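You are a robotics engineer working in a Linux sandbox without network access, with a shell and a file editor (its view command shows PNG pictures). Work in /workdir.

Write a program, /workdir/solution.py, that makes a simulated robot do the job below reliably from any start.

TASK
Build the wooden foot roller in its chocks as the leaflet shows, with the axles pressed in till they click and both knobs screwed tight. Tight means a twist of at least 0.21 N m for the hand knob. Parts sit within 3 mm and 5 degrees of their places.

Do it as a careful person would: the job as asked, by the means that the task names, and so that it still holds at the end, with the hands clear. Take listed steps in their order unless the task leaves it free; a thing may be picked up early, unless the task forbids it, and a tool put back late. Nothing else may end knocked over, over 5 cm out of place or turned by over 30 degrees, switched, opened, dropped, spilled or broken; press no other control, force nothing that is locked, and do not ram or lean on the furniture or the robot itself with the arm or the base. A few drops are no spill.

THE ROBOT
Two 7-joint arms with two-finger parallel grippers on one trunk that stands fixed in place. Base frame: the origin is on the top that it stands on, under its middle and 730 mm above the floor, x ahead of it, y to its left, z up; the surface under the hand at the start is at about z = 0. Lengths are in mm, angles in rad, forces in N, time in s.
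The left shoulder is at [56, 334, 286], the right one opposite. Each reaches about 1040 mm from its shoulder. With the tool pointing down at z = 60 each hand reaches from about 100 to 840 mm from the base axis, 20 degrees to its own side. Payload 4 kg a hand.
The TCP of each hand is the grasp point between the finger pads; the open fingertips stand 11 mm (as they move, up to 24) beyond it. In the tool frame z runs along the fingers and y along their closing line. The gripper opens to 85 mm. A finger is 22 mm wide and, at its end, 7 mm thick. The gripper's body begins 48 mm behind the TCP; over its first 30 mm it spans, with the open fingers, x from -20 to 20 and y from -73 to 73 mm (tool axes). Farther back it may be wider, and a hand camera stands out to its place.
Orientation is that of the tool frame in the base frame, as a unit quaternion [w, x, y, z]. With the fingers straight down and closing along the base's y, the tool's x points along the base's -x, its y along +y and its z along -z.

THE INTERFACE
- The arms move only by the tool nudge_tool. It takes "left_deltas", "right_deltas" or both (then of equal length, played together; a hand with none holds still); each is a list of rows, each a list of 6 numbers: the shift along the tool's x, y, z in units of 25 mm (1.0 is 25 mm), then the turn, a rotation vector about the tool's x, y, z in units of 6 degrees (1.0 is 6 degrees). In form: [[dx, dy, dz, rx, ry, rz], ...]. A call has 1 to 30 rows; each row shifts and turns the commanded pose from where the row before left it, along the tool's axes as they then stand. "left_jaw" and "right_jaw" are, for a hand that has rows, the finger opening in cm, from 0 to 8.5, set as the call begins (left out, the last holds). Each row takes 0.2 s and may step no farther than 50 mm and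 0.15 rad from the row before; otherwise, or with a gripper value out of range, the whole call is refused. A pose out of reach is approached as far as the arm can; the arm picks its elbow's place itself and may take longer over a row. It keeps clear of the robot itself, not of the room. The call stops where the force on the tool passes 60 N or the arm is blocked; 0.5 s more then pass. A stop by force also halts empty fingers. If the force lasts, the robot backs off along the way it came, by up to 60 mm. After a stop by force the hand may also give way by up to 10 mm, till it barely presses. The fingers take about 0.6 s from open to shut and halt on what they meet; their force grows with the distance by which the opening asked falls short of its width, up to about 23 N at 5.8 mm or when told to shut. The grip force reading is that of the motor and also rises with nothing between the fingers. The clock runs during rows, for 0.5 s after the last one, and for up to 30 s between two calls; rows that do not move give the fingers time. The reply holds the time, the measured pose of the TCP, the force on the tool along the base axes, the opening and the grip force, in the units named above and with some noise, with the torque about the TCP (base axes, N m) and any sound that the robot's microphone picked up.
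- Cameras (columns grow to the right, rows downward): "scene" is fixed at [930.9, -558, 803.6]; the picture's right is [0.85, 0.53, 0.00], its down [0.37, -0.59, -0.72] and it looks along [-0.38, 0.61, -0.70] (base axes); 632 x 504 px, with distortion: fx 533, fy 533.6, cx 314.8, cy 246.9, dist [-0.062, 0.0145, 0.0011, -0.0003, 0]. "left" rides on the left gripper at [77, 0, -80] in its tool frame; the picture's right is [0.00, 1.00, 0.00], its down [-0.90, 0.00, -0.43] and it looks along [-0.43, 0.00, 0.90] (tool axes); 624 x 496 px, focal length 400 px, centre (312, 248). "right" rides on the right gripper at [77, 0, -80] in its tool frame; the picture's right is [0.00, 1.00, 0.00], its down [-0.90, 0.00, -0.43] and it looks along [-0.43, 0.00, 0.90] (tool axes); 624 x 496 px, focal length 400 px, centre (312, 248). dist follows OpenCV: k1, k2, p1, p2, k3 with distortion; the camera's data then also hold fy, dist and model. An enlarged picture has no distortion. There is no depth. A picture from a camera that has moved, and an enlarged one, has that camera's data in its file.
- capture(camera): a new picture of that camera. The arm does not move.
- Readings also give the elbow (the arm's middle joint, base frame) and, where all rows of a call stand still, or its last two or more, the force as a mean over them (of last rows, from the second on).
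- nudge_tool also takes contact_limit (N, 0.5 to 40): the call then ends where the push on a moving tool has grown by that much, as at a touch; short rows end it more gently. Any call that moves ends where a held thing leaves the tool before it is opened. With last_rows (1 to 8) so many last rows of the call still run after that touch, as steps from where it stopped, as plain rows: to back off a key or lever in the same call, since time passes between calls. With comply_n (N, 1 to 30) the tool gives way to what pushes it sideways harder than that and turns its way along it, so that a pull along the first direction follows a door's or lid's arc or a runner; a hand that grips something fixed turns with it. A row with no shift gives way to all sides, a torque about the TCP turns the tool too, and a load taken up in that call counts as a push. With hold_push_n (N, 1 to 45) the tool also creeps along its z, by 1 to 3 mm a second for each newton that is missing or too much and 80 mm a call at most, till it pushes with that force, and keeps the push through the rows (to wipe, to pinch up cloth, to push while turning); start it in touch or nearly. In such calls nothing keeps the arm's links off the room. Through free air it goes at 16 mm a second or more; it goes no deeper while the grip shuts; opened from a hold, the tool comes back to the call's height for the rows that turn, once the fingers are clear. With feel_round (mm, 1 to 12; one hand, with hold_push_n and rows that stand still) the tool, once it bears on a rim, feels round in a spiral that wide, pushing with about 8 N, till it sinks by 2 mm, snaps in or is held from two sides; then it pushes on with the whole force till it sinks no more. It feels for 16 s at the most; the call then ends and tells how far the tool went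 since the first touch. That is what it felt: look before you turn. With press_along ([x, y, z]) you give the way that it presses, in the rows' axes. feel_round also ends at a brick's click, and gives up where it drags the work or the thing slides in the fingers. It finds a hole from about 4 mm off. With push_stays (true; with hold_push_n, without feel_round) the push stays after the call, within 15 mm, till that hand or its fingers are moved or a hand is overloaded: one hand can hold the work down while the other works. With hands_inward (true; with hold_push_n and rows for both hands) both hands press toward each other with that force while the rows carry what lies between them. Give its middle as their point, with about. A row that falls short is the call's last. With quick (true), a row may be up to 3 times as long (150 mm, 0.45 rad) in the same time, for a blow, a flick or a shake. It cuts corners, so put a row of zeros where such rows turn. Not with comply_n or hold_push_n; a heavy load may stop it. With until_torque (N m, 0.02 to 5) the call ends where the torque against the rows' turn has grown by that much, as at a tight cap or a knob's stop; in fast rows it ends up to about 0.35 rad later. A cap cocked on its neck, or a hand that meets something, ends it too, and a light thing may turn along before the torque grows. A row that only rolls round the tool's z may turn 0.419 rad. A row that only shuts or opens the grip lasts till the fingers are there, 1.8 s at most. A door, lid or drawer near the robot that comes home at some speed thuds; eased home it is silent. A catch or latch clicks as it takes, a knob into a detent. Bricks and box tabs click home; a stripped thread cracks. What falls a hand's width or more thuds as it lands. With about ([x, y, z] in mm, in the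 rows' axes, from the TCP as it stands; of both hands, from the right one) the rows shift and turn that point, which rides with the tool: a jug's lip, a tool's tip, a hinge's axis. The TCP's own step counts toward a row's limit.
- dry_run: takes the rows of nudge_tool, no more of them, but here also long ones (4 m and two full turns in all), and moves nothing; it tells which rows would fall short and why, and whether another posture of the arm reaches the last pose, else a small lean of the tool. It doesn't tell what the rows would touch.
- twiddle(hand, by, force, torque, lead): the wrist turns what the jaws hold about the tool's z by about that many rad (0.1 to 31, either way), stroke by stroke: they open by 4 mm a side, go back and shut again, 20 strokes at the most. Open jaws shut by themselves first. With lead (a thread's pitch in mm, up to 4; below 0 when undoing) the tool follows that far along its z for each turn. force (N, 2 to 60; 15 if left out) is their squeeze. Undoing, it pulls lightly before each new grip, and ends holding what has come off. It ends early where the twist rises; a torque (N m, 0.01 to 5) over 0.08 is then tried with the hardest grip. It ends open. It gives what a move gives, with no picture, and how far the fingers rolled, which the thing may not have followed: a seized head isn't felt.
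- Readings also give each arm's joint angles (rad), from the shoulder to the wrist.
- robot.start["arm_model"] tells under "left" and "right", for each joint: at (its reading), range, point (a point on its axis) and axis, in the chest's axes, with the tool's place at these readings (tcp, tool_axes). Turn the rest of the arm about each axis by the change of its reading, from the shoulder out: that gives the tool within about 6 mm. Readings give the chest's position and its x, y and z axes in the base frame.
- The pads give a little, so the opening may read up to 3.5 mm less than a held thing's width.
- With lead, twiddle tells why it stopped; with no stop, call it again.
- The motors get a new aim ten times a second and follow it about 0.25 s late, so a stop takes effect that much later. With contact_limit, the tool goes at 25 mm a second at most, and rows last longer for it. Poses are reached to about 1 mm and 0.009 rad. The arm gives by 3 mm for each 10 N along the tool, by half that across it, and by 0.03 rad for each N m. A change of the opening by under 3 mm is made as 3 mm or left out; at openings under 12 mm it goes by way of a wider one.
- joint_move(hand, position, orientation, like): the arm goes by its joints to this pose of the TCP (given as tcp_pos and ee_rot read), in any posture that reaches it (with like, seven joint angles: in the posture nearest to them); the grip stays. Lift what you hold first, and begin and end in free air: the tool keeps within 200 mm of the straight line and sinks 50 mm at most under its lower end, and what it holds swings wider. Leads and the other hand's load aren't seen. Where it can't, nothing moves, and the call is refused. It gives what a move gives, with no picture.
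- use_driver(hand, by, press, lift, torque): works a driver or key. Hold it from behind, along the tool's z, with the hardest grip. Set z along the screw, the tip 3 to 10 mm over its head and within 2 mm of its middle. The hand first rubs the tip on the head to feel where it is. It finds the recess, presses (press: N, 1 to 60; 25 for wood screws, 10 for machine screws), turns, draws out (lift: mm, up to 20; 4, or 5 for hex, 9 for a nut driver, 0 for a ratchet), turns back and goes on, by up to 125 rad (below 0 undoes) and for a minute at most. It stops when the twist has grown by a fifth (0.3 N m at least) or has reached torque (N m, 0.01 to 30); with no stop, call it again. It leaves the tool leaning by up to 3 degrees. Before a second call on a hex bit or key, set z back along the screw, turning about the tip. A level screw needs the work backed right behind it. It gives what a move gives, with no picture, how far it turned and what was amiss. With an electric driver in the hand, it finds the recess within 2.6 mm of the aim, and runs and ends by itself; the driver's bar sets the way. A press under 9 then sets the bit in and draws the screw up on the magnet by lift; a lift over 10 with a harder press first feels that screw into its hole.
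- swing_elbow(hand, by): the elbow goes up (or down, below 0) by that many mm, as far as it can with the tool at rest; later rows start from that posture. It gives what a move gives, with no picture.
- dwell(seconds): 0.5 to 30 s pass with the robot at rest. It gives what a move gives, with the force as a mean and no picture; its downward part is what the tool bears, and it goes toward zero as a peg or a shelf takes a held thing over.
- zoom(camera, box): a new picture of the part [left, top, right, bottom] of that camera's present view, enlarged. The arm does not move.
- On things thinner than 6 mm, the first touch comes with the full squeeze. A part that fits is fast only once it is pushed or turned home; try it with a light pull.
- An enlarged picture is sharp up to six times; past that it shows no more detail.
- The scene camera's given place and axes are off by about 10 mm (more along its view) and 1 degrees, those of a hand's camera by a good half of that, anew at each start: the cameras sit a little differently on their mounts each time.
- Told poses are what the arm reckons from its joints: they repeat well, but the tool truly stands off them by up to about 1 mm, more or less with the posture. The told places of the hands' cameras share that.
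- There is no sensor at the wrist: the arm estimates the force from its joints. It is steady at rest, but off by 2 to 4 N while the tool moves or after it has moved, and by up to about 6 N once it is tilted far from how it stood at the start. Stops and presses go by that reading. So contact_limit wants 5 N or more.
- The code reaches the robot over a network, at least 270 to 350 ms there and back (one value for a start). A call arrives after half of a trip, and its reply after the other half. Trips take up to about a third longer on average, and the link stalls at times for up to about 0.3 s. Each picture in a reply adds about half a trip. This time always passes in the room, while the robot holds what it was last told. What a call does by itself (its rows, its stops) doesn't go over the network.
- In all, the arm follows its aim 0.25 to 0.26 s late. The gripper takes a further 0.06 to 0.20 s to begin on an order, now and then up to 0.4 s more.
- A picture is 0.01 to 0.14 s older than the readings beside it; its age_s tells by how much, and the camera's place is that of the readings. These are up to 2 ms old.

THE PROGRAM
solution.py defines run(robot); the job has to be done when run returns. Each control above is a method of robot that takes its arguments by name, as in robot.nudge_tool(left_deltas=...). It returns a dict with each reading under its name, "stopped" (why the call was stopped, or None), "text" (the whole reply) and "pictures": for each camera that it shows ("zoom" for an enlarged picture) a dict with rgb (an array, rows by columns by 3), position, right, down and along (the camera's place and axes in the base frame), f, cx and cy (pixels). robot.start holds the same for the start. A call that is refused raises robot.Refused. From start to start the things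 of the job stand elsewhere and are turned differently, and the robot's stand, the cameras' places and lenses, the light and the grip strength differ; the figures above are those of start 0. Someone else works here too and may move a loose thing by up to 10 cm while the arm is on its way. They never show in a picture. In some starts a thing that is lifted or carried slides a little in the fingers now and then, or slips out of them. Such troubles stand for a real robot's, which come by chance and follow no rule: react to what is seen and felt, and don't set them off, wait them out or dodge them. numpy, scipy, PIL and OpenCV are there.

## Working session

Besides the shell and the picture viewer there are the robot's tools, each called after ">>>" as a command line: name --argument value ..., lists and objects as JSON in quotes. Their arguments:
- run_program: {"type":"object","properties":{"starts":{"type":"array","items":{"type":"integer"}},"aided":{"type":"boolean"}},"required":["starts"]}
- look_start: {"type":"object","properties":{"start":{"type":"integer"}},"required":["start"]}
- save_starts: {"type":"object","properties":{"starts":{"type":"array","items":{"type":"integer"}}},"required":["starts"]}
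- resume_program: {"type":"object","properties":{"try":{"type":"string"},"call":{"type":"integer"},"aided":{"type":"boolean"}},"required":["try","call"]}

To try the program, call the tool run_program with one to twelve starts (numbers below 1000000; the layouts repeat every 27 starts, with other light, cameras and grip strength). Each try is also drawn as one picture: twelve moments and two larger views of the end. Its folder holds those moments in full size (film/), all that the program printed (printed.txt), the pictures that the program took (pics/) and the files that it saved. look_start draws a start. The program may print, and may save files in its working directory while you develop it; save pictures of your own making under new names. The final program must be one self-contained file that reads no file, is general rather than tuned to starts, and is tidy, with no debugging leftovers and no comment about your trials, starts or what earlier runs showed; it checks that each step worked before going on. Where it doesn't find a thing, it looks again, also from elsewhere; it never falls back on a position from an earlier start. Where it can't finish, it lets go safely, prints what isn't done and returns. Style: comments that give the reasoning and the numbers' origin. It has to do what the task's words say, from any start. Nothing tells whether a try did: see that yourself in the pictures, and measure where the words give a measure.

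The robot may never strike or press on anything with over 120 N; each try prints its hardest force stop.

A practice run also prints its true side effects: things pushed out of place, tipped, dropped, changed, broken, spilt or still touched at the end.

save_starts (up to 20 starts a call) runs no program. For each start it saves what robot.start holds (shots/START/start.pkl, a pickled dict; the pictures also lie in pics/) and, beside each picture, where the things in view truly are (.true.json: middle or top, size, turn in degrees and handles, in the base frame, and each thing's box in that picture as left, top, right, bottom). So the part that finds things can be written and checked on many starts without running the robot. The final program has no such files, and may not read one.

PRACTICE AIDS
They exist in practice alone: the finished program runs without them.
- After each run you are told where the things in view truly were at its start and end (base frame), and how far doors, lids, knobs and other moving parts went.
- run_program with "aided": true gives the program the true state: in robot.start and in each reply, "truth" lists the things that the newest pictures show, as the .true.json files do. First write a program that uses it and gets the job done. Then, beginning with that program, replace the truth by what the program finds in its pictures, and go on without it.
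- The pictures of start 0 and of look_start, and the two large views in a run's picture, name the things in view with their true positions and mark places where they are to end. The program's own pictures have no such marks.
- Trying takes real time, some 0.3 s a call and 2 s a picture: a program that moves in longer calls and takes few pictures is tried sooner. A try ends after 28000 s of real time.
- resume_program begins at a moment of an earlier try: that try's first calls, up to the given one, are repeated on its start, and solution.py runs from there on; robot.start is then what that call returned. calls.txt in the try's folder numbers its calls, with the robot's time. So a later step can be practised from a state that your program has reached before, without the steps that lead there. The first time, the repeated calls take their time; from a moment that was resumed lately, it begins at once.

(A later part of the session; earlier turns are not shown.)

```bash
cd /workdir && cat src/20_parts.py
```

```text
# ---------------------------------------------------------------------------
# The loose parts
# ---------------------------------------------------------------------------

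class Part:
    """A round part: its kind, its middle and its axis, which points to the end that belongs on top."""

    def __init__(self, kind, middle, axis=UP):
        self.kind, self.middle, self.axis = kind, np.array(middle, float), axis
        self.radius, self.length = SIZES[kind]

    @property
    def upright(self):
        return self.axis[2] > 0.5

    @property
    def lying(self):
        return abs(self.axis[2]) < 0.5

    @property
    def top(self):
        return self.middle + UP * (self.radius if self.lying else self.length / 2)

    def extent(self, way):
        """How far it reaches from its middle in this direction."""
        return abs(self.axis @ way) * self.length / 2 + np.linalg.norm(np.cross(self.axis, way)) * self.radius

    def spine(self):
        """Points along its axis, from end to end."""
        return self.middle + np.linspace(-0.5, 0.5, 13)[:, None] * self.length * self.axis


class Block:
    """Something solid: a level rectangle, widened all round by a radius and filled up to its top."""

    def __init__(self, place, size=(0.0, 0.0), radius=0.0):
        self.place, self.size, self.radius, self.top = place, size, radius, place.middle[2]

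    @staticmethod
    def of(part):
        if part.lying:
            return Block(Rail(part.top, bearing(part.axis)), (part.length, 2 * part.radius))
        return Block(Rail(part.top, 0), radius=part.radius)

    def beside(self, points):
        along, ahead = np.abs(self.place.local(points))
        return np.hypot(np.maximum(along - self.size[0] / 2, 0), np.maximum(ahead - self.size[1] / 2, 0)) - self.radius

    def distance(self, points):
        return np.hypot(np.maximum(self.beside(points), 0), np.maximum(points[..., 2] - self.top, 0))

    def corners(self):
        return self.place.corners(np.add(self.size, 2 * self.radius + 2), MAT_TOP, self.top)


class Ground:
    """What a loose part may rest on: the table, the mat round the base rail, and the flat-topped bars on it."""

    def __init__(self, base, bars):
        self.base, self.bars = base, bars
        self.levels = sorted({0.0, MAT_TOP} | {bar.top for bar in bars})

    def height(self, points, margin=0.0):
        mat = MAT_TOP * self.base.covers(points, MAT_SIZE, 5)
        return np.max([mat] + [bar.top * (bar.beside(points) <= margin) for bar in self.bars], 0)

    def is_near(self, point):
        """Whether a part may have got there from the mat. The table ends 43 mm ahead of it."""
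        return self.base.covers(point, MAT_SIZE, 100) and self.base.local(point)[1] < MAT_SIZE[1] / 2 + 45

    def is_flat_under(self, part):
        """Whether a lying part lies level, and doesn't lean on an edge."""
        return np.ptp(self.height(part.spine(), part.radius / 4)) == 0

    def underside(self, part, along):
        """The height of a lying part's underside at a place along it: it bridges the pair of points that bear it highest."""
        heights, places = self.height(part.spine()), np.linspace(-0.5, 0.5, 13) * part.length
        slopes = [((heights[j] - heights[i]) / (places[j] - places[i]), i) for i in range(6) for j in range(7, 13)]
        slope, i = max(slopes, key=lambda line: heights[line[1]] - line[0] * places[line[1]])
        return max(heights[i] + slope * (along - places[i]), self.height(part.middle + along * part.axis))


def rim(view, bore):
    """The radius at which most spokes from a bore cross an edge, and how strong that edge is."""
    steps = np.arange(6.5, 21, 0.25)
    profile = np.log(view.sample(bore + unit(np.arange(0, 360, 10))[:, None] * steps[:, None], view.rgb) + 8)
    slope = 4 * np.linalg.norm(ndimage.gaussian_filter1d(profile, 2.5, axis=1, order=1, mode="nearest"), axis=2)
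    strength = np.percentile(ndimage.maximum_filter1d(slope, 7, axis=1), 45, axis=0) * (steps >= 8.5)
    return steps[strength.argmax()], strength.max()


def bores(view):
    """The tops of upright rollers and spacers, as (kind, a point on the line of sight).

    All are measured at the height of a roller's top, where a spacer's 10 mm rim looks like 11 to 13.
    A hole in a rail has no rim. The limits lie between the figures measured for each kind.
    """
    found = []
    for spot in dark_spots(view, view.plan(MAT_TOP + SIZES["ribbed"][1]), 0.3):
        bore, radius, share = fit_circle(view, spot, BORE_RADIUS)
        if share < 0.85 or not 3.5 < radius < 5.8 or not view.sees(bore + 9 * unit(np.arange(0, 360, 45))).all():
            continue
        red, green, blue = np.median(view.sample(bore + 7.8 * unit(np.arange(0, 360, 15)), view.rgb), 0) + 6
        edge, strength = rim(view, bore)
        if strength < 0.1 or not 10.4 < edge < 18.5 or green > 1.05 * red or blue < 0.5 * green:
            continue
        if np.log(red / green) + 0.5 * np.log(red / view.light) > 0.58 and red > 1.4 * green:
            kind = "waisted"
        elif green < 1.35 * view.light:
            kind = "studded"
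        else:
            kind = "ribbed" if edge > 14.5 else "spacer"
        found.append((kind, bore))
    return found


def painted(view, blocks, grid):
    """Which points of a grid the picture shows covered by these blocks."""
    mask = np.zeros(view.red.shape, np.uint8)
    for corners in (block.corners() for block in blocks):
        if ((corners - view.pos) @ view.rot[:, 2]).min() > 20:
            cv2.fillConvexPoly(mask, cv2.convexHull(np.clip(view.pixel(corners), -1e4, 1e4).astype(np.int32)), 255)
    return view.sample(grid, mask) > 127


def likeness(view, ground, grid, kind):
    """How like this kind's colour each point of a grid is, from 0 to 1. The limits lie between measured colours."""
    red, green, blue = np.moveaxis(cv2.GaussianBlur(view.sample(grid, view.rgb), (0, 0), 0.8) + 6, -1, 0)
    if kind == "waisted":
        like = (red > 1.6 * green) & (blue > 0.6 * green)
    elif kind == "studded":
        like = (red > 1.03 * green) & (red < 1.75 * green) & (blue > 0.62 * green) & (red < 1.05 * view.light)
    elif kind == "knob":
        like = (red < 1.1 * green) & (red > 0.85 * green) & (green < 1.5 * view.light)
    elif kind == "axle":
        like = (red < 1.13 * green) & (red > 0.88 * green) & (blue > 0.89 * green) & (blue > 0.9 * view.light)
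    else:   # bare wood is told well from the mat, and from the duller table; before a bar it counts as a half
        under = view.drop(grid, MAT_TOP)
        on_mat, table = (ground.base.covers(under, MAT_SIZE, margin) for margin in (-6, 36))
        table &= ~on_mat & view.sees(grid) & (red > green)
        like = (red > 0.95 * green) & (red < 1.6 * green) & (blue > 0.4 * green) & (red > 0.8 * view.light)
        beside = np.clip(((red - blue) / np.median((red - blue)[table]) - 1.05) / 0.3, 0, 1) if table.any() else 0.5
        like = like * np.where(painted(view, ground.bars, grid), 0.5, np.where(on_mat, 1.0, beside))
    return (like * view.sees(grid)).astype(np.float32)


def black_spots(view, ground):
    """The knobs, as points at half their height: blots of their size that are dark, and neither green nor brown."""
    grid = view.plan(MAT_TOP + SIZES["knob"][1] / 2, 2.0)
    black = likeness(view, ground, grid, "knob") > 0
    reach = ndimage.distance_transform_edt(ndimage.binary_closing(black)) * 2.0
    found = []
    for ij in peaks(cv2.GaussianBlur(reach, (0, 0), 2), 8.0, 13):
        round_it = grid[ij] + max(30, 1.5 * reach[ij]) * unit(np.arange(0, 360, 15))
        still_black = ndimage.map_coordinates(black, ((round_it - grid[0, 0])[:, :2] / 2).T, order=0)
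        if reach[ij] < 27 and still_black.mean() < 0.2 and view.sees(round_it).mean() > 0.7:
            found.append(("knob", grid[ij]))
    return found


def agreed_parts(views, ground, sightings, tolerance):
    """Upright parts that two views or more show at the same place, from (view, kind, point on the line of sight).

    The point is a part's top, or a knob's middle; its height follows from what the part stands on.
    """
    parts, sightings = [], list(sightings)
    while sightings:
        best = [], None, None
        for (view, kind, point), floor in itertools.product(sightings, ground.levels):
            length = SIZES[kind][1]
            z = floor + (length / 2 if kind == "knob" else length)
            place = view.drop(point, z)
            if ground.height(place) == floor:
                near = [s for s in sightings if SIZES[s[1]] == SIZES[kind] and level(s[0].drop(s[2], z) - place) < tolerance]
                if len(near) > len(best[0]):
                    best = near, z, floor + length / 2
        near, z, half = best
        if len(near) < 2:
            break
        sightings = [s for s in sightings if not any(s is used for used in near)]
        kinds, place = [kind for _, kind, _ in near], np.median([v.drop(p, z) for v, _, p in near], 0)
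        # A real part shows in every view that looks steeply down on it; a lying roller's end fools only a few.
        steep = sum(v.sees(place + 9 * unit(np.arange(0, 360, 45))).all() and level(v.pos - place) < 0.75 * (v.pos[2] - z)
                    for v in views)
        if len(near) >= min(0.75 * steep, 5) and all(level(place - part.middle) > 20 for part in parts):
            parts.append(Part(max(kinds, key=kinds.count), at_height(place, half)))
    return parts


def upright_parts(views, ground):
    """The loose rollers and spacers that stand, and the knobs however they rest; not what sits on an axle or a rod."""
    parts = (agreed_parts(views, ground, [(v, *found) for v in views for found in bores(v)], 3.5)
             + agreed_parts(views, ground, [(v, *found) for v in views for found in black_spots(v, ground)], 7.0))
    return [part for part in parts if ground.is_near(part.middle)
            and all(level(part.middle - ground.base.point(place)) > 10 for place in TOP_PLACES)]


def fit_outline(views, corners, middle, reach=6.0):
    """Shifts and turns a convex thing on the mat, given by its corners, till its outline lies where the green ends.

    Gives the shift, the turn about `middle`, and the share of the outline in view that fits within 1 mm.
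    """
    shift, turn, share = np.zeros(3), 0.0, 0.0
    top = corners[:, 2].max()
    for slack in (reach, reach, 3.0, 2.0, 1.5):
        placed = Rotation.from_euler("z", turn, degrees=True).apply(corners - middle) + middle + shift
        terms, misses, in_view = [], [], 0
        for view in views:
            hull = cv2.convexHull(view.drop(placed, top)[:, :2].astype(np.float32))[:, 0].astype(float)
            sides = np.roll(hull, -1, 0) - hull
            run = np.r_[0, np.cumsum(np.linalg.norm(sides, axis=1))]
            at = np.arange(0.5, run[-1], 1.5)
            side = np.searchsorted(run, at) - 1
            way = sides[side] / np.diff(run)[side, None]
            points = np.c_[hull[side] + way * (at - run[side])[:, None], np.full(len(at), top)]
            outward = np.c_[way[:, 1], -way[:, 0], np.zeros(len(at))]
            steps = np.arange(-slack - 2, slack + 2.01, 0.1)
            line = points[:, None] + outward[:, None] * steps[:, None]
            profile, seen = view.sample(line, view.green), view.sees(line[:, [0, -1]]).all(1)
            slope = ndimage.gaussian_filter1d(np.clip(profile, -0.1, 0.3), 6, axis=1, order=1, mode="nearest")
            good = seen & (profile[:, 0] < GREEN) & (profile[:, -1] > GREEN)
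            lever = np.cross(points - middle - shift, outward)[:, 2]
            terms.append(np.c_[outward[:, :2], np.radians(lever)][good])
            misses.append(steps[slope.argmax(1)][good])
            in_view += seen.sum()
        terms, misses = np.concatenate(terms), np.concatenate(misses)
        if len(misses) < 12:
            return shift, turn, 0.0
        # The fourth unknown lets the whole outline swell, as blur makes it; the last rows keep unseen ways at rest.
        terms = np.r_[np.c_[terms, np.ones(len(terms))], np.diag([0.3, 0.3, 0.3, 2.0])]
        misses, weight = np.r_[misses, np.zeros(4)], np.ones(len(terms))
        for _ in range(10):
            fit = np.linalg.lstsq(terms * weight[:, None], misses * weight, rcond=None)[0]
            weight[:-4] = 1 / np.sqrt(1 + ((misses - terms @ fit)[:-4] / 0.5) ** 2)
        shift[:2] += fit[:2]
        turn += fit[2]
        share = np.sum(np.abs(misses - terms @ fit)[:-4] < 1.0) / in_view
    return shift, turn, float(share)


def bar_kernel(length, width, angle, step):
    """A level rectangle as weights that sum to one, on a grid of this step."""
    half = int(np.hypot(length, width) / 2 / step) + 1
    x, y = np.mgrid[-half:half + 1, -half:half + 1] * step
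    along, across = x * unit(angle)[0] + y * unit(angle)[1], y * unit(angle)[0] - x * unit(angle)[1]
    weights = np.clip((length / 2 - np.abs(along)) / step + 0.5, 0, 1) * np.clip((width / 2 - np.abs(across)) / step + 0.5, 0, 1)
    return (weights / weights.sum()).astype(np.float32), along


def bar_mean(image, length, width, angle, step):
    return cv2.filter2D(image.astype(np.float32), -1, bar_kernel(length, width, angle, step)[0], borderType=cv2.BORDER_CONSTANT)


def mat_grid(base, z, step, margin=0.0):
    """A level grid over the mat, square to the base frame."""
    corners = base.corners(MAT_SIZE, z, z)
    x, y = np.meshgrid(*(np.arange(a - margin, b + margin, step) for a, b in zip(corners.min(0)[:2], corners.max(0)[:2])),
                       indexing="ij")
    return np.dstack([x, y, np.full_like(x, z)])


def wood_map(views, grid):
    """The share of the views that show bright wood at each point of a grid."""
    seen = np.array([v.sees(grid) for v in views])
    wood = np.array([(v.sample(grid, v.green) < GREEN / 2) & (v.sample(grid, v.red) > 1.1 * v.light) for v in views])
    return (wood & seen).sum(0) / np.maximum(seen.sum(0), 1)


def find_bar(views, base, size, top, others):
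    """The wooden bar of this size on the mat, away from the chocks and from other bars (each a place and a size)."""
    step = 3.0
    grid = mat_grid(base, top, step)
    wood = wood_map(views, grid) * base.covers(grid, MAT_SIZE, -3)
    for place, extent in [(base, CHOCKS_SIZE)] + others:
        wood[place.covers(grid, extent)] = 0
    best = 0.0, None
    for angle in np.arange(0, 180, 3.0):
        inside, wider = (bar_mean(wood, size[0] + extra, size[1] + extra, angle, step) for extra in (0, 30))
        score = inside - 0.5 * (wider * (size[0] + 30) * (size[1] + 30) / (size[0] * size[1]) - inside)
        ij = np.unravel_index(score.argmax(), score.shape)
        if score[ij] > best[0]:
            best = score[ij], Rail(grid[ij], angle)
    return refine_bar(views, best[1], size) if best[0] > 0.6 else None


def refine_bar(views, bar, size):
    """The bar's place from its outline, or None if it isn't where it was thought to be."""
    shift, turn, share = fit_outline(views, bar.corners(size, MAT_TOP, bar.middle[2]), bar.middle)
    return Rail(bar.middle + shift, bar.angle + turn) if share > 0.3 else None


def sight_upright(view, part):
    """An upright roller or spacer as a close picture shows it, within 12 mm of where it is thought to be; else None."""
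    for spot in dark_spots(view, patch(part.top, 22)):
        bore, radius, share = fit_circle(view, spot, BORE_RADIUS)
        if level(bore - part.top) < 12 and share > 0.75 and abs(radius - BORE_RADIUS) < 0.8:
            return Part(part.kind, at_height(bore, part.middle[2]))
    return None


def ribs(shade, angle, step):
    """How purely (0 to 1) and how strongly a lying ribbed roller's outline holds stripes that end at its sides."""
    window, along = bar_kernel(SIZES["ribbed"][1], 26, angle, step)
    ripple = shade - bar_mean(shade, RIB_PITCH, step, angle, step)
    tone = sum(cv2.filter2D(ripple, -1, (window * wave(2 * np.pi * along / RIB_PITCH)).astype(np.float32)) ** 2
               for wave in (np.cos, np.sin))
    beside = np.minimum(*(ndimage.shift(tone, s * 32 / step * unit(angle + 90)[:2], order=1) for s in (-1, 1)))
    return np.sqrt(2 * np.maximum(tone - beside, 0) / (cv2.filter2D(ripple ** 2, -1, window) + 0.015 ** 2)), np.sqrt(tone)


def lying_spots(view, ground, kind, blocks, near=None):
    """Parts of this kind that lie on their side, as (score, part), best first, leaving out what the blocks cover.

    Without `near` the whole picture is searched coarsely, else 30 mm round that point finely.
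    """
    radius, length = SIZES[kind]
    width = 5.0 if kind == "axle" else 2 * radius   # an axle's flanks mirror what it lies on
    if near is None:
        step, turn = 1.5, min(10, 500 / length)
        grid = view.plan(MAT_TOP + radius, step, 250)
    else:
        step, turn = 1.0, min(3, 150 / length)
        grid = patch(near, length / 2 + 60)
    seen = view.sees(grid)
    free = seen & ~painted(view, blocks, grid)
    like = likeness(view, ground, grid, kind) * free
    shade = np.log(view.sample(grid, view.red) + 8)
    maybe = np.maximum(like, ~seen)
    angles, scores, tones = np.arange(0, 180, turn), [], []
    for angle in angles:
        inside = bar_mean(like, length, width, angle, step)
        share = width * length / ((width + 14) * (length + 14))
        scores.append(inside - (bar_mean(maybe, length + 14, width + 14, angle, step) - share * inside) / (1 - share))
        if kind == "axle":   # the pale edge of a sheet runs on beyond the ends
            scores[-1] -= 3 * bar_mean(maybe, 1.4 * length, width, angle, step) - 3 * inside / 1.4
        if kind == "ribbed":
            tones.append(np.multiply(ribs(shade, angle, step), bar_mean(free, length, width, angle, step) > 0.8))
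    if kind == "ribbed":   # before wood only its ribs show it, strongest over its middle; the bars' edges mimic them
        purity, strength = np.moveaxis(tones, 1, 0)
        strongest = ndimage.maximum_filter(strength.max(0), int(40 / step)) + 1e-6
        scores = np.maximum(scores, purity * strength / strongest - 0.15 * painted(view, ground.bars, grid))
    best, best_angle = np.max(scores, 0), angles[np.argmax(scores, 0)]
    found = []
    for ij in peaks(best, 0.5, int(30 / step)):
        middle = view.drop(grid[ij], ground.height(grid[ij]) + radius)
        if ground.is_near(middle) and (near is None or level(middle - near) < 30):
            found.append((float(best[ij]), Part(kind, middle, unit(best_angle[ij]))))
    return found


def lying_parts(views, ground, kind, blocks, count, doubted):
    """Up to so many lying parts of this kind: those on which most views agree best.

    Far behind the mat the leaflet's drawings may mimic them, so such places count less, as do those tried in vain.
    """
    spots = [spot for view in views for spot in lying_spots(view, ground, kind, blocks)]

    def support(part):
        return sum(score - 0.45 for score, other in spots
                   if level(other.middle - part.middle) < 14 and abs(other.axis @ part.axis) > 0.9)

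    def merit(spot):
        score, part = spot
        doubts = sum(level(place - part.middle) < 25 for place in doubted) + 2 * (not ground.base.covers(part.middle, MAT_SIZE, 50))
        return (score + support(part)) / 2 ** doubts

    parts = []
    for _, part in sorted(spots, key=merit, reverse=True):
        if support(part) > 0.15 and all(Block.of(other).beside(part.middle) > 0.8 * part.radius for other in parts):
            parts.append(part)
    return parts[:count]


def pointed(view, ground, part):
    """A lying axle or knob with its axis turned to its top: its outline ends abruptly at the other, flat end."""
    along, across = np.mgrid[-8:8.1:0.25, -part.radius - 3:part.radius + 3.1:0.25]
    ends = []
    for way in (part.axis, -part.axis):
        grid = part.middle + (along[..., None] - part.length / 2) * way + across[..., None] * np.cross(UP, way)
        rise = ndimage.gaussian_filter1d(likeness(view, ground, grid, part.kind).sum(1), 3, order=1, mode="nearest")
        ends.append((rise.max(), along[rise.argmax(), 0], way))
    _, shift, way = max(ends, key=lambda end: end[0])
    return Part(part.kind, part.middle + shift * way, way)


def sight_lying(view, ground, part, blocks):
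    """A lying part as a picture from straight above shows it, as (score, part); else (0, None)."""
    spots = lying_spots(view, ground, part.kind, blocks, part.middle)
    if not spots:
        return 0.0, None
    score, seen = spots[0]
    if part.kind in ONE_WAY_UP:
        return score, pointed(view, ground, seen)
    return score, Part(part.kind, seen.middle, seen.axis * np.copysign(1, seen.axis @ part.axis))


def sight_knob(view, ground, part):
    """A knob from straight above: a rectangle if it lies, else a disc, with a black middle if it is upside down."""
    step, floor = 0.5, ground.height(part.middle)
    grid = patch(at_height(part.middle, floor + part.length - 3), 50, step)   # at the height of its dome's rim
    spokes = np.hypot(*np.mgrid[-46:47, -46:47]) * step
    disc, ring = spokes < 15.5, (spokes >= 15.5) & (spokes < 22.5)
    score = cv2.filter2D(likeness(view, ground, grid, "knob"), -1, (disc / disc.sum() - ring / ring.sum()).astype(np.float32))
    ij = np.unravel_index(score.argmax(), score.shape)
    as_lying, lying = sight_lying(view, ground, part, [])
    if score[ij] < max(as_lying, 0.6):
        return lying
    core, face = (np.median(view.sample(grid[ij] + r * unit(np.arange(0, 360, 30)), view.red)) for r in (2, 9))
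    return Part("knob", at_height(grid[ij], floor + part.length / 2), UP if core > 0.6 * face else -UP)
```

```bash
cd /workdir && cat src/30_arm.py src/40_room.py
```

```text
# ---------------------------------------------------------------------------
# The arms
# ---------------------------------------------------------------------------

class Trouble(Exception):
    """The job can't go on; the message says why."""


class Setback(Exception):
    """A step went wrong in a way that a look round and a new try may mend."""


def tool_axes(yaw, tilt=0.0):
    """The tool's axes as columns. At yaw 0 the fingers close along y and the camera is on the robot's side.

    A tilt turns the tool about the fingers' closing line, the camera's side upward.
    """
    return Rotation.from_euler("ZY", [yaw, 180 + tilt], degrees=True).as_matrix()


class Load:
    """What a hand holds, with its middle and its axis in the tool frame, and the tilt at which it is to be set down."""

    def __init__(self, kind, middle, axis, tilt=0):
        self.kind, self.axis, self.tilt = kind, axis, tilt
        self.middle = np.multiply(middle, [1, 0, 1])   # the fingers centre it between them

    def resting(self, spot, yaw):
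        """Its middle, its axis and the TCP when it rests on this spot."""
        radius, length = SIZES.get(self.kind, (0, RAIL_THICKNESS))
        rot = tool_axes(yaw, self.tilt)
        axis = rot @ self.axis
        middle = spot + UP * (abs(axis[2]) * length / 2 + level(axis) * radius)
        return middle, axis, middle - rot @ self.middle

    @property
    def hang(self):
        """How far it reaches under the TCP."""
        return self.resting(np.zeros(3), 0)[2][2]


class Arm:
    """One arm with its hand and camera. It keeps track of the commanded pose, as rows are steps from it."""

    REACH = 728.0   # from shoulder to wrist, just short of the 735 mm of the straight arm

    def __init__(self, robot, hand):
        self.robot, self.hand = robot, hand
        self.side = 1 if hand == "left" else -1
        self.reply = robot.start
        self.fix = np.zeros(6)       # the camera's mounting error
        self.offset = np.zeros(3)    # from the TCP's reading to the TCP that goes with the camera's told place
        self.rail = None             # the base rail as this arm measures it
        self.load = None
        self.clicks = 0              # how many it has heard
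        self.shoulder = np.array(robot.start["chest position"]) + robot.start["arm_model"][hand]["point"][1]
        self.adopt()

    def read(self, name):
        return np.array(self.reply[f"{self.hand}_{name}"], float)

    @property
    def pos(self):
        return self.read("tcp_pos") + self.offset

    @property
    def rot(self):
        return Rotation.from_quat(np.roll(self.read("ee_rot"), -1)).as_matrix()

    @property
    def gap(self):
        return float(self.read("finger_gap"))

    def said(self, words):
        return words in self.reply["text"]

    def call(self, control, **arguments):
        self.reply = getattr(self.robot, control)(**arguments)
        self.clicks += self.said("snap") or self.said("click")
        if self.said("left the tool"):
            self.load = None
            self.adopt()
            raise Setback(f"a part slipped out of the {self.hand} hand")

    def adopt(self, near_yaw=None):
        """Takes the measured pose for the commanded one, as after a stop or a control that moves by itself."""
        self.aim, self.aim_rot = self.pos, self.rot
        if near_yaw is None:   # the last joint is in the middle of its range at a yaw of about 150 to the arm's side
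            near_yaw = self.side * (150 - np.degrees(self.read("joint angles")[6]))
        self.yaw = near_yaw + wrap(bearing(self.aim_rot[:, 1]) - 90 - near_yaw)
        self.tilt = float(np.degrees(np.arctan2(self.aim_rot[2, 0], -self.aim_rot[2, 2])))

    def wrist(self, pos, yaw, tilt):
        """The wrist's place for this pose, from the shoulder."""
        return pos - WRIST * tool_axes(yaw, tilt)[:, 2] - self.shoulder

    def reaches(self, pos, yaw=0.0, tilt=0.0):
        return 300 < np.linalg.norm(self.wrist(pos, yaw, tilt)) < self.REACH - 3

    def within_reach(self, pos, yaw, tilt):
        """The place itself or, if it is too far, the nearest one at its height. High waypoints are drawn in so."""
        wrist = self.wrist(pos, yaw, tilt)
        beyond = level(wrist) - np.sqrt(self.REACH ** 2 - wrist[2] ** 2)
        return pos - max(beyond, 0.0) * at_height(wrist, 0) / level(wrist)

    def rows(self, poses):
        """The rows that lead from the commanded pose through these (place, yaw, tilt)."""
        rows, pos, rot = [], self.aim, self.aim_rot
        for place, yaw, tilt in poses:
            after = tool_axes(yaw, tilt)
            turn = Rotation.from_matrix(rot.T @ after).as_rotvec(degrees=True)
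            rows.append(np.r_[rot.T @ (place - pos) / 25, turn / 6].tolist())
            pos, rot = place, after
        return rows

    def line(self, pos, yaw, tilt, step, turn):
        """Poses on the way from the commanded one to this one, at most `step` mm and `turn` degrees apart."""
        start, end = np.r_[self.aim, self.yaw, self.tilt], np.r_[pos, yaw, tilt]
        count = np.ceil(max(1, np.linalg.norm(pos - self.aim) / step, np.linalg.norm((end - start)[3:]) / turn))
        return [(self.within_reach(p[:3], p[3], p[4]), p[3], p[4]) for p in np.linspace(start, end, int(count) + 1)[1:]]

    def can_take(self, pos, yaw, tilt):
        """Whether the joints allow this pose, coming down to it from above."""
        over = at_height(pos, 230)
        poses = self.line(over, yaw, 0, 150, 40) + [(self.within_reach(over, yaw, tilt), yaw, tilt), (pos, yaw, tilt)]
        return "every row is in reach" in self.robot.dry_run(**{f"{self.hand}_deltas": self.rows(poses)})["text"]

    def move(self, pos=None, yaw=None, tilt=None, jaw=None, step=40.0, rest=0, loaded=False, **options):
        """Goes in a straight line, `step` mm a row, and rests for some rows. False if a contact limit ended it.

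        A loaded arm gives way, so that its reading says nothing of the commanded pose.
        """
        pos = self.aim if pos is None else np.array(pos, float)
        yaw = self.yaw if yaw is None else yaw
        tilt = self.tilt if tilt is None else tilt
        length = np.linalg.norm(pos - self.aim)
        poses = self.line(pos, yaw, tilt, step, 7.5)   # a row may turn by 8.6 degrees
        rows = self.rows(poses) + [[0.0] * 6] * rest
        if jaw is not None:
            options[f"{self.hand}_jaw"] = jaw / 10
        for first in range(0, len(rows), 30):
            self.call("nudge_tool", **{f"{self.hand}_deltas": rows[first:first + 30]}, **options)
            if self.reply["stopped"]:
                self.adopt((self.yaw + yaw) / 2)
                if self.said("as much as was asked"):
                    return False
                raise Setback(f"the {self.hand} arm was stopped")
        self.aim, self.aim_rot, self.yaw, self.tilt = poses[-1][0], tool_axes(yaw, tilt), yaw, tilt
        if not loaded:
            self.learn(0.3 if length < 30 else 0.1)
        return True

    def learn(self, share):
        """Puts a share of the miss down to the commanded pose; the rest is chance (0.35 mm, 2 after a long move)."""
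        miss, twist = self.pos - self.aim, Rotation.from_matrix(self.rot @ self.aim_rot.T).as_rotvec()
        if np.linalg.norm(miss) > 12 or np.linalg.norm(twist) > 0.1:
            self.adopt(self.yaw)
            raise Setback(f"the {self.hand} arm fell short of a pose")
        self.aim = self.aim + share * miss
        self.aim_rot = Rotation.from_rotvec(share * twist).as_matrix() @ self.aim_rot

    def rise(self, z, **options):
        self.move(at_height(self.aim, z), **options)

    def travel_height(self, tilt=0.0):
        """The height at which the fingers, their load and, in a hand tilted its way, the camera pass well over the rods."""
        camera = -(tool_axes(0, tilt) @ [95, 0, -78])[2]
        return ROD_TOP + 25 + max(28, camera, self.load.hang + SLIDE - 17 if self.load else 0)

    def travel(self, pos, yaw, tilt=0.0, jaw=None):
        """Goes up, across and down to a pose."""
        safe = self.travel_height(min(tilt, self.tilt))
        if self.aim[2] < safe - 3:
            self.rise(safe)
        over = at_height(pos, max(safe, pos[2]))
        if abs(yaw - self.yaw) > 20:   # a leaning hand that swings round would bend the wrist beyond its range
            if abs(self.tilt) > 16:
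                self.move(tilt=0)
            if abs(tilt) > 16:
                self.move(over, yaw, 0, jaw)
        self.move(over, yaw, tilt, jaw, rest=int(safe <= pos[2]))
        if safe > pos[2]:
            self.move(pos, rest=1)

    def go_home(self):
        """Goes by its joints to a pose beside the table's middle, in a posture with the elbow up and the wrist free."""
        self.rise(max(self.aim[2], 400), loaded=True)
        turn = np.roll(Rotation.from_matrix(tool_axes(self.side * 90)).as_quat(), 1)
        self.call("joint_move", hand=self.hand, position=[380.0, self.side * 540.0, 400.0], orientation=turn.tolist(),
                  like=[-0.9, 0.3, -0.4, 1.5, 0.1, 1.4, 1.9])
        self.adopt(self.side * 90)

    def park(self):
        """Makes way for the other arm."""
        place = np.array([380.0, self.side * 540.0, 340.0])
        if level(self.aim - place) > 10:
            self.travel(place, self.side * 90)

    def touches(self, pos, limit=7.0):
        """Goes to a place at 25 mm a second; True if it met something on the way. The force reading wanders by 4 N."""
        return not self.move(pos, step=5.0, contact_limit=limit)

    def feel_round(self):
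        """Lets what the hand holds feel for its hole or its rod under a light push. If it finds none, it backs off."""
        before = self.clicks
        self.call("nudge_tool", **{f"{self.hand}_deltas": [[0.0] * 6] * 3}, hold_push_n=8, feel_round=5)
        found = bool(self.reply["stopped"]) or self.clicks > before
        self.adopt(self.yaw)
        if not found:   # out of any hole that it may be in; some 6 mm of this only take the push away
            self.rise(self.aim[2] + 20, loaded=True)
            self.adopt(self.yaw)
        return found

    def set_jaw(self, gap):
        self.move(jaw=gap, rest=3, loaded=True)

    def descend(self, pos):
        """Comes straight down to a grip, feeling its way. A first stop may be the force reading's wander."""
        self.move(at_height(pos, self.aim[2]))
        if self.touches(pos) and self.touches(pos) and self.pos[2] > pos[2] + 3:
            raise Setback("the hand met something on its way down to a part")

    def close_on(self, width):
        """Shuts the fingers and checks that something this wide is between them."""
        self.set_jaw(0)
        if not width - 5 < self.gap < width + 3:   # the pads give by up to 3.5 mm
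            found = self.gap
            self.set_jaw(min(max(width, found) + 16, 85))
            raise Setback(f"the fingers shut to {found:.0f} mm where {width:.0f} were expected")

    def release(self, jaw):
        self.set_jaw(jaw)
        self.load = None

    def look(self):
        return View(self.robot.capture(camera=self.hand)["pictures"][self.hand], self.gap, self.fix)

    def calibrate(self):
        """Finds the base rail and, from its holes as seen from all round, the camera's mounting error."""
        for place in ([440, 0, 330], [440, -90, 360], [440, 90, 360], [400, 0, 400]):
            self.travel(np.array(place, float), self.side * 20, jaw=85)
            views = [self.look()]
            rail = find_base_rail(views[0])
            if rail is not None:
                break
        else:
            raise Trouble("the base rail is not to be seen")
        offsets = [views[0].tool_pos - self.pos]
        for along, ahead, z, yaw in ((0, -20, 215, 25), (-20, 0, 230, 70), (40, 0, 240, 110), (0, 10, 215, 160),
                                     (40, 70, 270, 180)):
            self.travel(rail.point(self.side * along, ahead, z), self.side * yaw)
            views.append(self.look())
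            offsets.append(views[-1].tool_pos - self.pos)
        for _ in range(2):   # the second round measures the holes with the corrected camera
            self.fix, rail, count, error = adjust_camera(views, rail, self.fix)
        if count < 4 or error > 0.6:
            raise Trouble("too few of the base rail's holes show to set the camera by them")
        self.rail, self.offset = rail, np.mean(offsets, 0)
        self.aim = self.aim + self.offset


# ---------------------------------------------------------------------------
# Room for the hand
# ---------------------------------------------------------------------------

@functools.lru_cache(maxsize=None)
def hand_balls(gap):
    """The hand's outside as balls (x, y, z, radius) in its tool frame, too close for an axle to pass between."""
    def slab(*spans):
        return list(itertools.product(*(np.linspace(a, b, int(np.ceil((b - a) / 7)) + 1) for a, b in spans)))

    points = slab((-20, 20), (-38, 38), (-PALM, -PALM))
    points += slab((-53, 65), (-16, 16), (-78, -78)) + list(40 * unit(np.arange(0, 360, 10)) - [0, 0, 80])   # the body
    points += slab((65, 95), (-45, 45), (-78, -78)) + slab((95, 95), (-45, 45), (-110, -85))                 # the camera
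    for corners in finger_hulls(gap):
        edges = corners.reshape(-1, 2, 3)
        for a, b in zip(edges, np.roll(edges, 1, 0)):
            for ends in np.linspace(a, b, int(np.linalg.norm(a[0] - b[0]) / 6) + 2):
                points += list(np.linspace(*ends, 5))
    wrist = [(0, 0, z, 46) for z in range(-125, -340, -20)]
    return np.r_[np.c_[points, np.zeros(len(points))], wrist]


def crowding(base, blocks, pos, yaw, tilt, jaw):
    """A cost for how near the hand comes to things in this pose, and so on its way down to it; infinite if too near.

    Behind the mat lie things that aren't surveyed (the leaflet stands there), so the hand had better stay over it.
    """
    balls = hand_balls(jaw)
    points, radii = pos + balls[:, :3] @ tool_axes(yaw, tilt).T, balls[:, 3]
    near = [block for block in blocks if block.beside(pos) < 125 + 4 * abs(tilt)]
    room = min([(points[:, 2] - radii)[balls[:, 2] < -45].min() - MAT_TOP]
               + [(block.distance(points) - radii).min() for block in near])
    behind = (radii - base.local(points)[1]).max() - MAT_SIZE[1] / 2
    return np.inf if room < 3 or behind > 90 else 3 * max(15 - room, 0) + 0.3 * max(behind, 0)


def hidden(blocks, point, pos, yaw, tilt):
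    """Whether something stands between a point and the camera of a hand in this pose."""
    line = np.linspace(point, pos + tool_axes(yaw, tilt) @ CAMERA_POS, 20)
    return any(block.distance(line).min() < 6 for block in blocks if block.top > point[2] and block.beside(point) < 100)


class Grip:
    """A way for an arm to take a part: the tool's yaw and tilt, and how far along its axis from its middle.

    `turn` is how far the tool then tilts on before it sets the part down; `flaw` adds to the grip's cost.
    """

    def __init__(self, arm, part, yaw, tilt, along, turn=0, flaw=0.0):
        self.arm, self.part, self.yaw, self.tilt, self.along, self.turn = arm, part, float(yaw), tilt, along, turn
        self.by_ends = part.lying and abs(part.axis @ unit(yaw)) < 0.5
        self.width = part.length if self.by_ends else 2 * part.radius
        # A lying part is measured less well than a bore, but an axle may lie where there is little room.
        self.jaw = self.width + (16 if not part.lying else 12 if part.kind == "axle" else 22)
        self.sink = 2.5 if part.lying and part.kind == "axle" else 0.0   # so thin a thing needs the fingertips right down
        self.cost = self.flaw = flaw

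    def place(self, ground):
        """The TCP's place, raised as far as the fingertips need to stay 3 mm off the ground; None if the pads then miss."""
        part, rot = self.part, tool_axes(self.yaw, self.tilt)
        handle = part.middle + self.along * part.axis
        if part.lying:
            handle[2] = ground.underside(part, self.along) + part.radius
        pos = handle - GRIP_DEPTH * rot[:, 2]
        sweep = np.linspace(-1, 1, 9) * (self.jaw / 2 + 7)
        tips = pos + np.array([(x, y, fingertip(self.width)) for x in (-11, 11) for y in sweep]) @ rot.T
        lift = max(0.0, (ground.height(tips, 2) - tips[:, 2]).max() + 3.2)
        # The pads must come about to the equator of a lying round side, and 10 mm down an upright one or an end face.
        limit = handle[2] + (part.radius - 10 if self.by_ends else part.radius / 3 - 3.5) if part.lying else part.top[2] - 10
        return pos + lift * UP if tips[:, 2].min() + lift - self.sink <= limit else None


def yaws_at(arm, angle, period):
    """The yaws in the range of this arm's last joint that differ from an angle by whole periods."""
    return [yaw for yaw in angle + period * np.arange(-8, 9) if -15 < arm.side * yaw < 280]


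def upright_grips(arm, part, tilts):
    """Grips on an upright part: with the whole length of the pads, so that it may slide a little, or with half of it.

    An axle is taken deeper still, just under the palm, which then presses it home.
    """
    depths = {"axle": [PALM + GRIP_DEPTH - 3], "knob": [13]}.get(part.kind, [28, 14])
    return [Grip(arm, part, yaw, tilt, part.length / 2 - depth, flaw=depths[0] - depth)
            for depth in depths for yaw in arm.side * np.arange(30, 271, 10) for tilt in tilts]


def turning_grips(arm, part):
    """Leaning grips that turn a part by 90 degrees; the camera or the wrist must clear the mat before and after.

    A lying part is stood up so, and a knob that is upside down is laid on its side.
    """
    grips = []
    for tilt in (45, 55, -30):
        if not part.lying:
            yaws = arm.side * np.arange(30, 271, 20)
        else:   # the end that the hand leans to comes up
            yaws = yaws_at(arm, bearing(part.axis) + 180 * (tilt < 0), 360 if part.kind in ONE_WAY_UP else 180)
        # A knob is too short to be held by its middle: the corner of a leaning fingertip is 13.5 mm lower.
        along = 4.5 * (1 if part.lying else -1) if part.kind == "knob" else 0.0
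        grips += [Grip(arm, part, yaw, tilt, along, -90 * np.sign(tilt)) for yaw in yaws]
    return grips


def pinches(arm, part, tilts):
    """Grips from above on a lying part: across it anywhere along its length, or by its end faces."""
    holds = [(0, along) for along in range(-50, 51, 10) if abs(along) <= part.length / 2 - 10] + [(90, 0)] * (part.length < 60)
    return [Grip(arm, part, yaw, tilt, along) for angle, along in holds for tilt in tilts
            for yaw in yaws_at(arm, bearing(part.axis) + angle, 180)]
```

```bash
cd /workdir && sed -n 1,270p src/50_job.py
```

```text
# ---------------------------------------------------------------------------
# The job
# ---------------------------------------------------------------------------

class Job:
    """What is known of the kit, and the steps that build it."""

    def __init__(self, robot):
        self.robot = robot
        self.arms = [Arm(robot, "left"), Arm(robot, "right")]
        self.arm = self.arms[0]      # the one at work; the other is parked
        self.open = [slot for slots in STEPS.values() for slot in slots]
        self.parts = []              # the loose round parts, with the axles in the stand
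        self.stand = self.top = None
        self.emptied = set()         # the stand's holes that were seen empty
        self.failed = []             # (a part's middle, the yaw) of the grips that came to nothing

    @property
    def base(self):
        return self.arm.rail

    def run(self):
        for arm in self.arms:
            arm.go_home()
        for arm in self.arms:
            self.use(arm).calibrate()
        surveyed, detours = False, 0
        while self.open:
            slots = next(left for left in ([s for s in step if s in self.open] for step in STEPS.values()) if left)
            before = len(self.open)
            try:
                if not surveyed:
                    self.survey(detours)
                    surveyed = True
                self.advance(slots)
            except Setback as setback:
                print(f"Setback: {setback}.")
                surveyed = False
                self.let_go()
            # Mending a drop takes up to six rounds that fit nothing: a look, a shove, a look, a shift and two turns.
            detours = detours + 1 if len(self.open) == before else 0
            if detours > 10:
                raise Trouble("ten tries in a row have fitted nothing")

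    def use(self, arm):
        if arm is not self.arm:
            self.arm.park()
            self.arm = arm
        return arm

    def other(self, arm):
        return self.arms[arm is self.arms[0]]

    def let_go(self):
        """Frees both hands, setting down what they hold, and brings the arms back to their known posture."""
        for arm in sorted(self.arms, key=lambda arm: arm.load is not None):
            self.arm = arm
            for careful in (True, True, False):
                try:
                    if arm.load is not None and careful:
                        self.put_down([arm])
                    elif arm.load is not None:   # with no better place, it is lowered where it is
                        arm.touches(at_height(arm.aim, MAT_TOP))
                    if arm.gap < 60:
                        arm.release(round(arm.gap) + 10)
                    arm.go_home()
                    break
                except Setback as setback:
                    print(f"Setback: {setback}.")

    # ----- What stands where -----

    def ground(self):
        bars = [(Rail(self.base.point(*place, CHOCKS_TOP), self.base.angle), size) for place, size in CHOCKS]
        bars += [(self.base, RAIL_SIZE), (self.stand, STAND_SIZE), (self.top, RAIL_SIZE)]
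        return Ground(self.base, [Block(place, size) for place, size in bars if place is not None])

    def round_things(self, but=None):
        """The rods, and the round parts both fitted and loose, as blocks."""
        fitted = [slot for slots in STEPS.values() for slot in slots if slot not in self.open and slot.kind != "rail"]
        parts = self.parts + [Part(s.kind, self.base.point(s.place, 0, s.bottom + SIZES[s.kind][1] / 2)) for s in fitted]
        rods = [Block(Rail(self.base.point(place, 0, ROD_TOP), 0), radius=4) for place in (-ROD_PLACE, ROD_PLACE)]
        return rods + [Block.of(part) for part in parts if part is not but]

    def blocks(self, but=None):
        """All that is known to stand on the mat."""
        return [bar for bar in self.ground().bars if bar.place is not but] + self.round_things(but)

    def missing(self):
        """How many parts of each kind are still needed and haven't been found."""
        found = [part.kind for part in self.parts] + ["rail"] * (self.top is not None)
        return collections.Counter(slot.kind for slot in self.open) - collections.Counter(found)

    def survey(self, detours):
        """Looks along the mat with both hands and, if parts are missing then, along both its edges too.

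        After each setback it looks from other places than before.
        """
        views, shift = [], (0, -40, 25, -20)[detours % 4]
        for rows in ((0,), (-150, 170)):
            for arm in (self.arm, self.other(self.arm)):
                self.use(arm)
                for row, ahead in enumerate(rows):
                    # A view shows 290 mm of the mat's length, so that each part shows in two at least.
                    for along in (440, 330, 220, 110, 0)[::-1 if row else 1]:
                        arm.travel(arm.rail.point(arm.side * (along + shift), ahead + shift, 310), arm.side * 90, jaw=85)
                        views.append(arm.look())
            self.take_stock(views)
            if not self.missing():
                return
        for kind, count in self.missing().items():
            if kind in SIZES:
                self.parts += lying_parts(views, self.ground(), kind, self.round_things(), count, [place for place, _ in self.failed])

    def take_stock(self, views):
        if STEPS["top rail"][0] in self.open:
            self.top = find_bar(views, self.base, RAIL_SIZE, RAIL_TOP, [])
        loose_top = [(self.top, RAIL_SIZE)] if self.top else []
        self.stand = find_bar(views, self.base, STAND_SIZE, STAND_TOP, loose_top) or self.stand
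        self.parts = upright_parts(views, self.ground())
        if self.stand is not None and self.missing()["axle"]:
            for view in views:
                self.emptied.update(empty_holes(view, self.stand, STAND_PLACES))
            self.parts += [Part("axle", self.stand.point(place, 0, AXLE_TOP - SIZES["axle"][1] / 2))
                           for place in STAND_PLACES if place not in self.emptied]

    # ----- Choosing a grip -----

    def yaw_at_rail(self, arm, rail):
        """The fingers close across the rail, where no neighbour stands."""
        return rail.angle - 90 + arm.side * 90

    def fitters(self, slot):
        """The arms that reach over this slot with the part in the hand."""
        z = {"axle": 125, "spacer": 270}.get(slot.kind, 205)
        return [arm for arm in self.arms if arm.reaches(arm.rail.point(slot.place, 0, z))]

    def ranked(self, grips):
        """Those of some grips on one part that are in reach and leave the hand room, best first."""
        good, ground, blocks = [], self.ground(), grips and self.blocks(but=grips[0].part)
        for grip in grips:
            arm, pos = grip.arm, grip.place(ground)
            if pos is not None and arm.reaches(pos + 50 * UP, grip.yaw, grip.tilt):
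                grip.cost = crowding(self.base, blocks, pos, grip.yaw, grip.tilt, grip.jaw) + 20 * (arm is not self.arm)
                grip.cost += grip.flaw + 0.03 * abs(grip.yaw - arm.side * 90) + 0.1 * (abs(grip.tilt) + abs(grip.tilt + grip.turn))
                if np.isfinite(grip.cost):
                    grip.cost += 15 * hidden(blocks, grip.part.top, pos, grip.yaw, grip.tilt)
                    grip.cost += 25 * sum(level(middle - grip.part.middle) < 12 and abs(wrap(yaw - grip.yaw)) < 35
                                          for middle, yaw in self.failed)
                    good.append(grip)
        return sorted(good, key=lambda grip: grip.cost)

    def choose(self, slots):
        """The best (grip, slot) by which one arm takes an upright part straight to its place, or None."""
        options = []
        for part, arm in itertools.product(self.parts, self.arms):
            places = [slot for slot in slots if slot.kind == part.kind and arm in self.fitters(slot)]
            if places and part.upright:
                along = self.base.local(part.middle)[0]
                for grip, slot in itertools.product(self.ranked(upright_grips(arm, part, [0]))[:1], places):
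                    # Each side has the parts for its own half; those near the middle, in reach of both arms, go last.
                    cost = grip.cost + 100 * (along * slot.place < 0) - 0.03 * arm.side * (along + slot.place)
                    options.append((cost, grip, slot))
        return min(options, key=lambda option: option[0])[1:] if options else None

    def righting_grips(self, part):
        """The grips that bring a part a step nearer to standing where it can be taken, best first."""
        if part.upright:
            return self.ranked([grip for arm in self.arms for grip in upright_grips(arm, part, [0, 15, -15, 27, -27, 38])])
        if part.lying and not self.ground().is_flat_under(part):   # how steeply it leans isn't known
            return []
        if part.kind == "axle":   # near its flat end, so that the other hand has room on its top
            return self.ranked([grip for arm in self.arms for grip in pinches(arm, part, [0]) if grip.along <= -40])
        return self.ranked([grip for arm in self.arms for grip in turning_grips(arm, part)])

    def shifting_grips(self, part):
        """The grips by which a lying part can be lifted as it is, to be laid flat elsewhere, best first."""
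        tilts = (0, 20, -20) if part.kind == "axle" else (0, 15, -15, 27, -27, 38)
        return self.ranked([grip for arm in self.arms for grip in pinches(arm, part, tilts)]) if part.lying else []

    # ----- Taking and setting down -----

    def sight(self, part):
        """Measures a part anew from where the hand is, as somebody may have moved it."""
        view = self.arm.look()
        if part.kind == "knob":
            seen = sight_knob(view, self.ground(), part)
        elif part.lying:
            seen = sight_lying(view, self.ground(), part, self.round_things(but=part))[1]
        elif part.kind == "axle":
            place = self.stand_place(part)
            self.emptied.update(empty_holes(view, self.stand, [place]))
            stand = None if place in self.emptied else refine_bar([view], self.stand, STAND_SIZE)
            seen = stand and Part("axle", stand.point(place, 0, part.middle[2]))
        else:
            seen = sight_upright(view, part)
        if seen is None:
            raise Setback(f"the {part.kind} part is not where it was seen")
        part.middle, part.axis = seen.middle, seen.axis

    def stand_place(self, axle):
        return min(STAND_PLACES, key=lambda place: level(self.stand.point(place) - axle.middle))

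    def take(self, grip):
        """Takes a part and lifts it. False if a close look shows that it rests otherwise than the grip was made for."""
        arm, part, ground, planned = self.use(grip.arm), grip.part, self.ground(), grip.part.axis
        by_outline = part.lying or part.kind == "knob"
        self.failed.append((part.middle, grip.yaw))
        if by_outline:   # which is plainest from straight above; a tilt brings that well into the picture
            arm.travel(part.middle + 275 * UP - tool_axes(grip.yaw, 15) @ CAMERA_POS, grip.yaw, 15, 85)
        else:
            arm.travel(grip.place(ground) + UP * (110 if part.kind == "axle" else 90), grip.yaw, grip.tilt, grip.jaw)
        self.sight(part)
        if part.lying:
            grip.yaw += wrap(bearing(part.axis) - bearing(planned))
        if part.axis @ planned < 0.9 or not self.ranked([grip]):
            return False
        if by_outline:
            arm.travel(grip.place(ground) + 140 * UP, grip.yaw, grip.tilt, grip.jaw)
        arm.descend(grip.place(ground) - grip.sink * UP)
        if not (by_outline or grip.tilt or part.kind == "axle" or hidden(self.blocks(but=part), part.top, arm.pos, grip.yaw, 0)):
            self.sight(part)
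        arm.close_on(grip.width)
        self.failed.pop()
        self.parts.remove(part)
        taken_at, rot = arm.pos, tool_axes(grip.yaw, grip.tilt)
        axis = part.axis if part.kind in ONE_WAY_UP or not grip.turn else unit(grip.yaw) * np.sign(grip.tilt)
        arm.load = Load(part.kind, (part.middle - taken_at) @ rot, axis @ rot, grip.tilt + grip.turn)
        arm.rise(arm.aim[2] + 25, step=8)
        arm.rise(arm.travel_height(), rest=1)
        if part.kind == "axle" and part.upright:   # the hole that it leaves tells best where it stood
            self.emptied.add(self.stand_place(part))
            for hole in holes_near(arm.look(), self.stand, [self.stand_place(part)], STAND_HOLE_RADIUS).values():
                arm.load.middle[0] = at_height(hole - taken_at, 0) @ rot[:, 0]
        return True

    def free_spots(self, takers):
        """Places on the mat with room round them that the working arm and one of these reach, best first."""
        spots = mat_grid(self.base, MAT_TOP, 25.0).reshape(-1, 3)
        spots = spots[self.base.covers(spots, MAT_SIZE, -45)]
        room = np.min([block.beside(spots) for block in self.blocks()], 0)
        cost = 0.1 * np.linalg.norm(spots - self.arm.aim, axis=1) - np.minimum(room, 90)
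        return [spots[i] for i in np.argsort(cost)
                if room[i] > 35 and all(any(arm.reaches(at_height(spots[i], 200)) for arm in arms) for arms in (takers, [self.arm]))]

    def resting_places(self, takers):
        """The ways to set the working hand's load down, as (the part as it then rests, TCP, yaw), best first."""
        arm, load, blocks, ground, ways = self.arm, self.arm.load, self.blocks(), self.ground(), []
        for rank, spot in enumerate(self.free_spots(takers)[:60:3]):
            for yaw in arm.side * np.arange(30.0, 271, 20):
                middle, axis, pos = load.resting(spot, yaw)
                part = Part(load.kind, middle, axis)
                cost = crowding(self.base, blocks, pos, yaw, load.tilt, arm.gap + 16) + rank + 0.03 * abs(yaw - arm.yaw)
                if not part.upright:   # laid along the mat, it suits the leaning hands best
                    room = min(block.beside(part.spine()).min() for block in blocks) - part.radius
                    cost += 30 * abs(axis[0]) if room > 15 and ground.height(part.spine()).min() > 0 else np.inf
                if np.isfinite(cost) and arm.reaches(pos + 150 * UP, yaw, load.tilt):
                    ways.append((cost, part, pos, yaw))
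        return [way[1:] for way in sorted(ways, key=lambda way: way[0])]

    def put_down(self, takers):
        """Sets the working hand's load down on a free spot where one of these arms can take it again."""
        arm, load, part = self.arm, self.arm.load, None
        if load.kind == "rail":   # back where it came from
            yaw = self.yaw_at_rail(arm, self.top)
            pos = load.resting(at_height(self.top.middle, MAT_TOP), yaw)[2]
        else:
            if load.kind == "axle" and abs(load.axis[2]) > 0.5:   # it can't stand on the mat, so it is laid over
```

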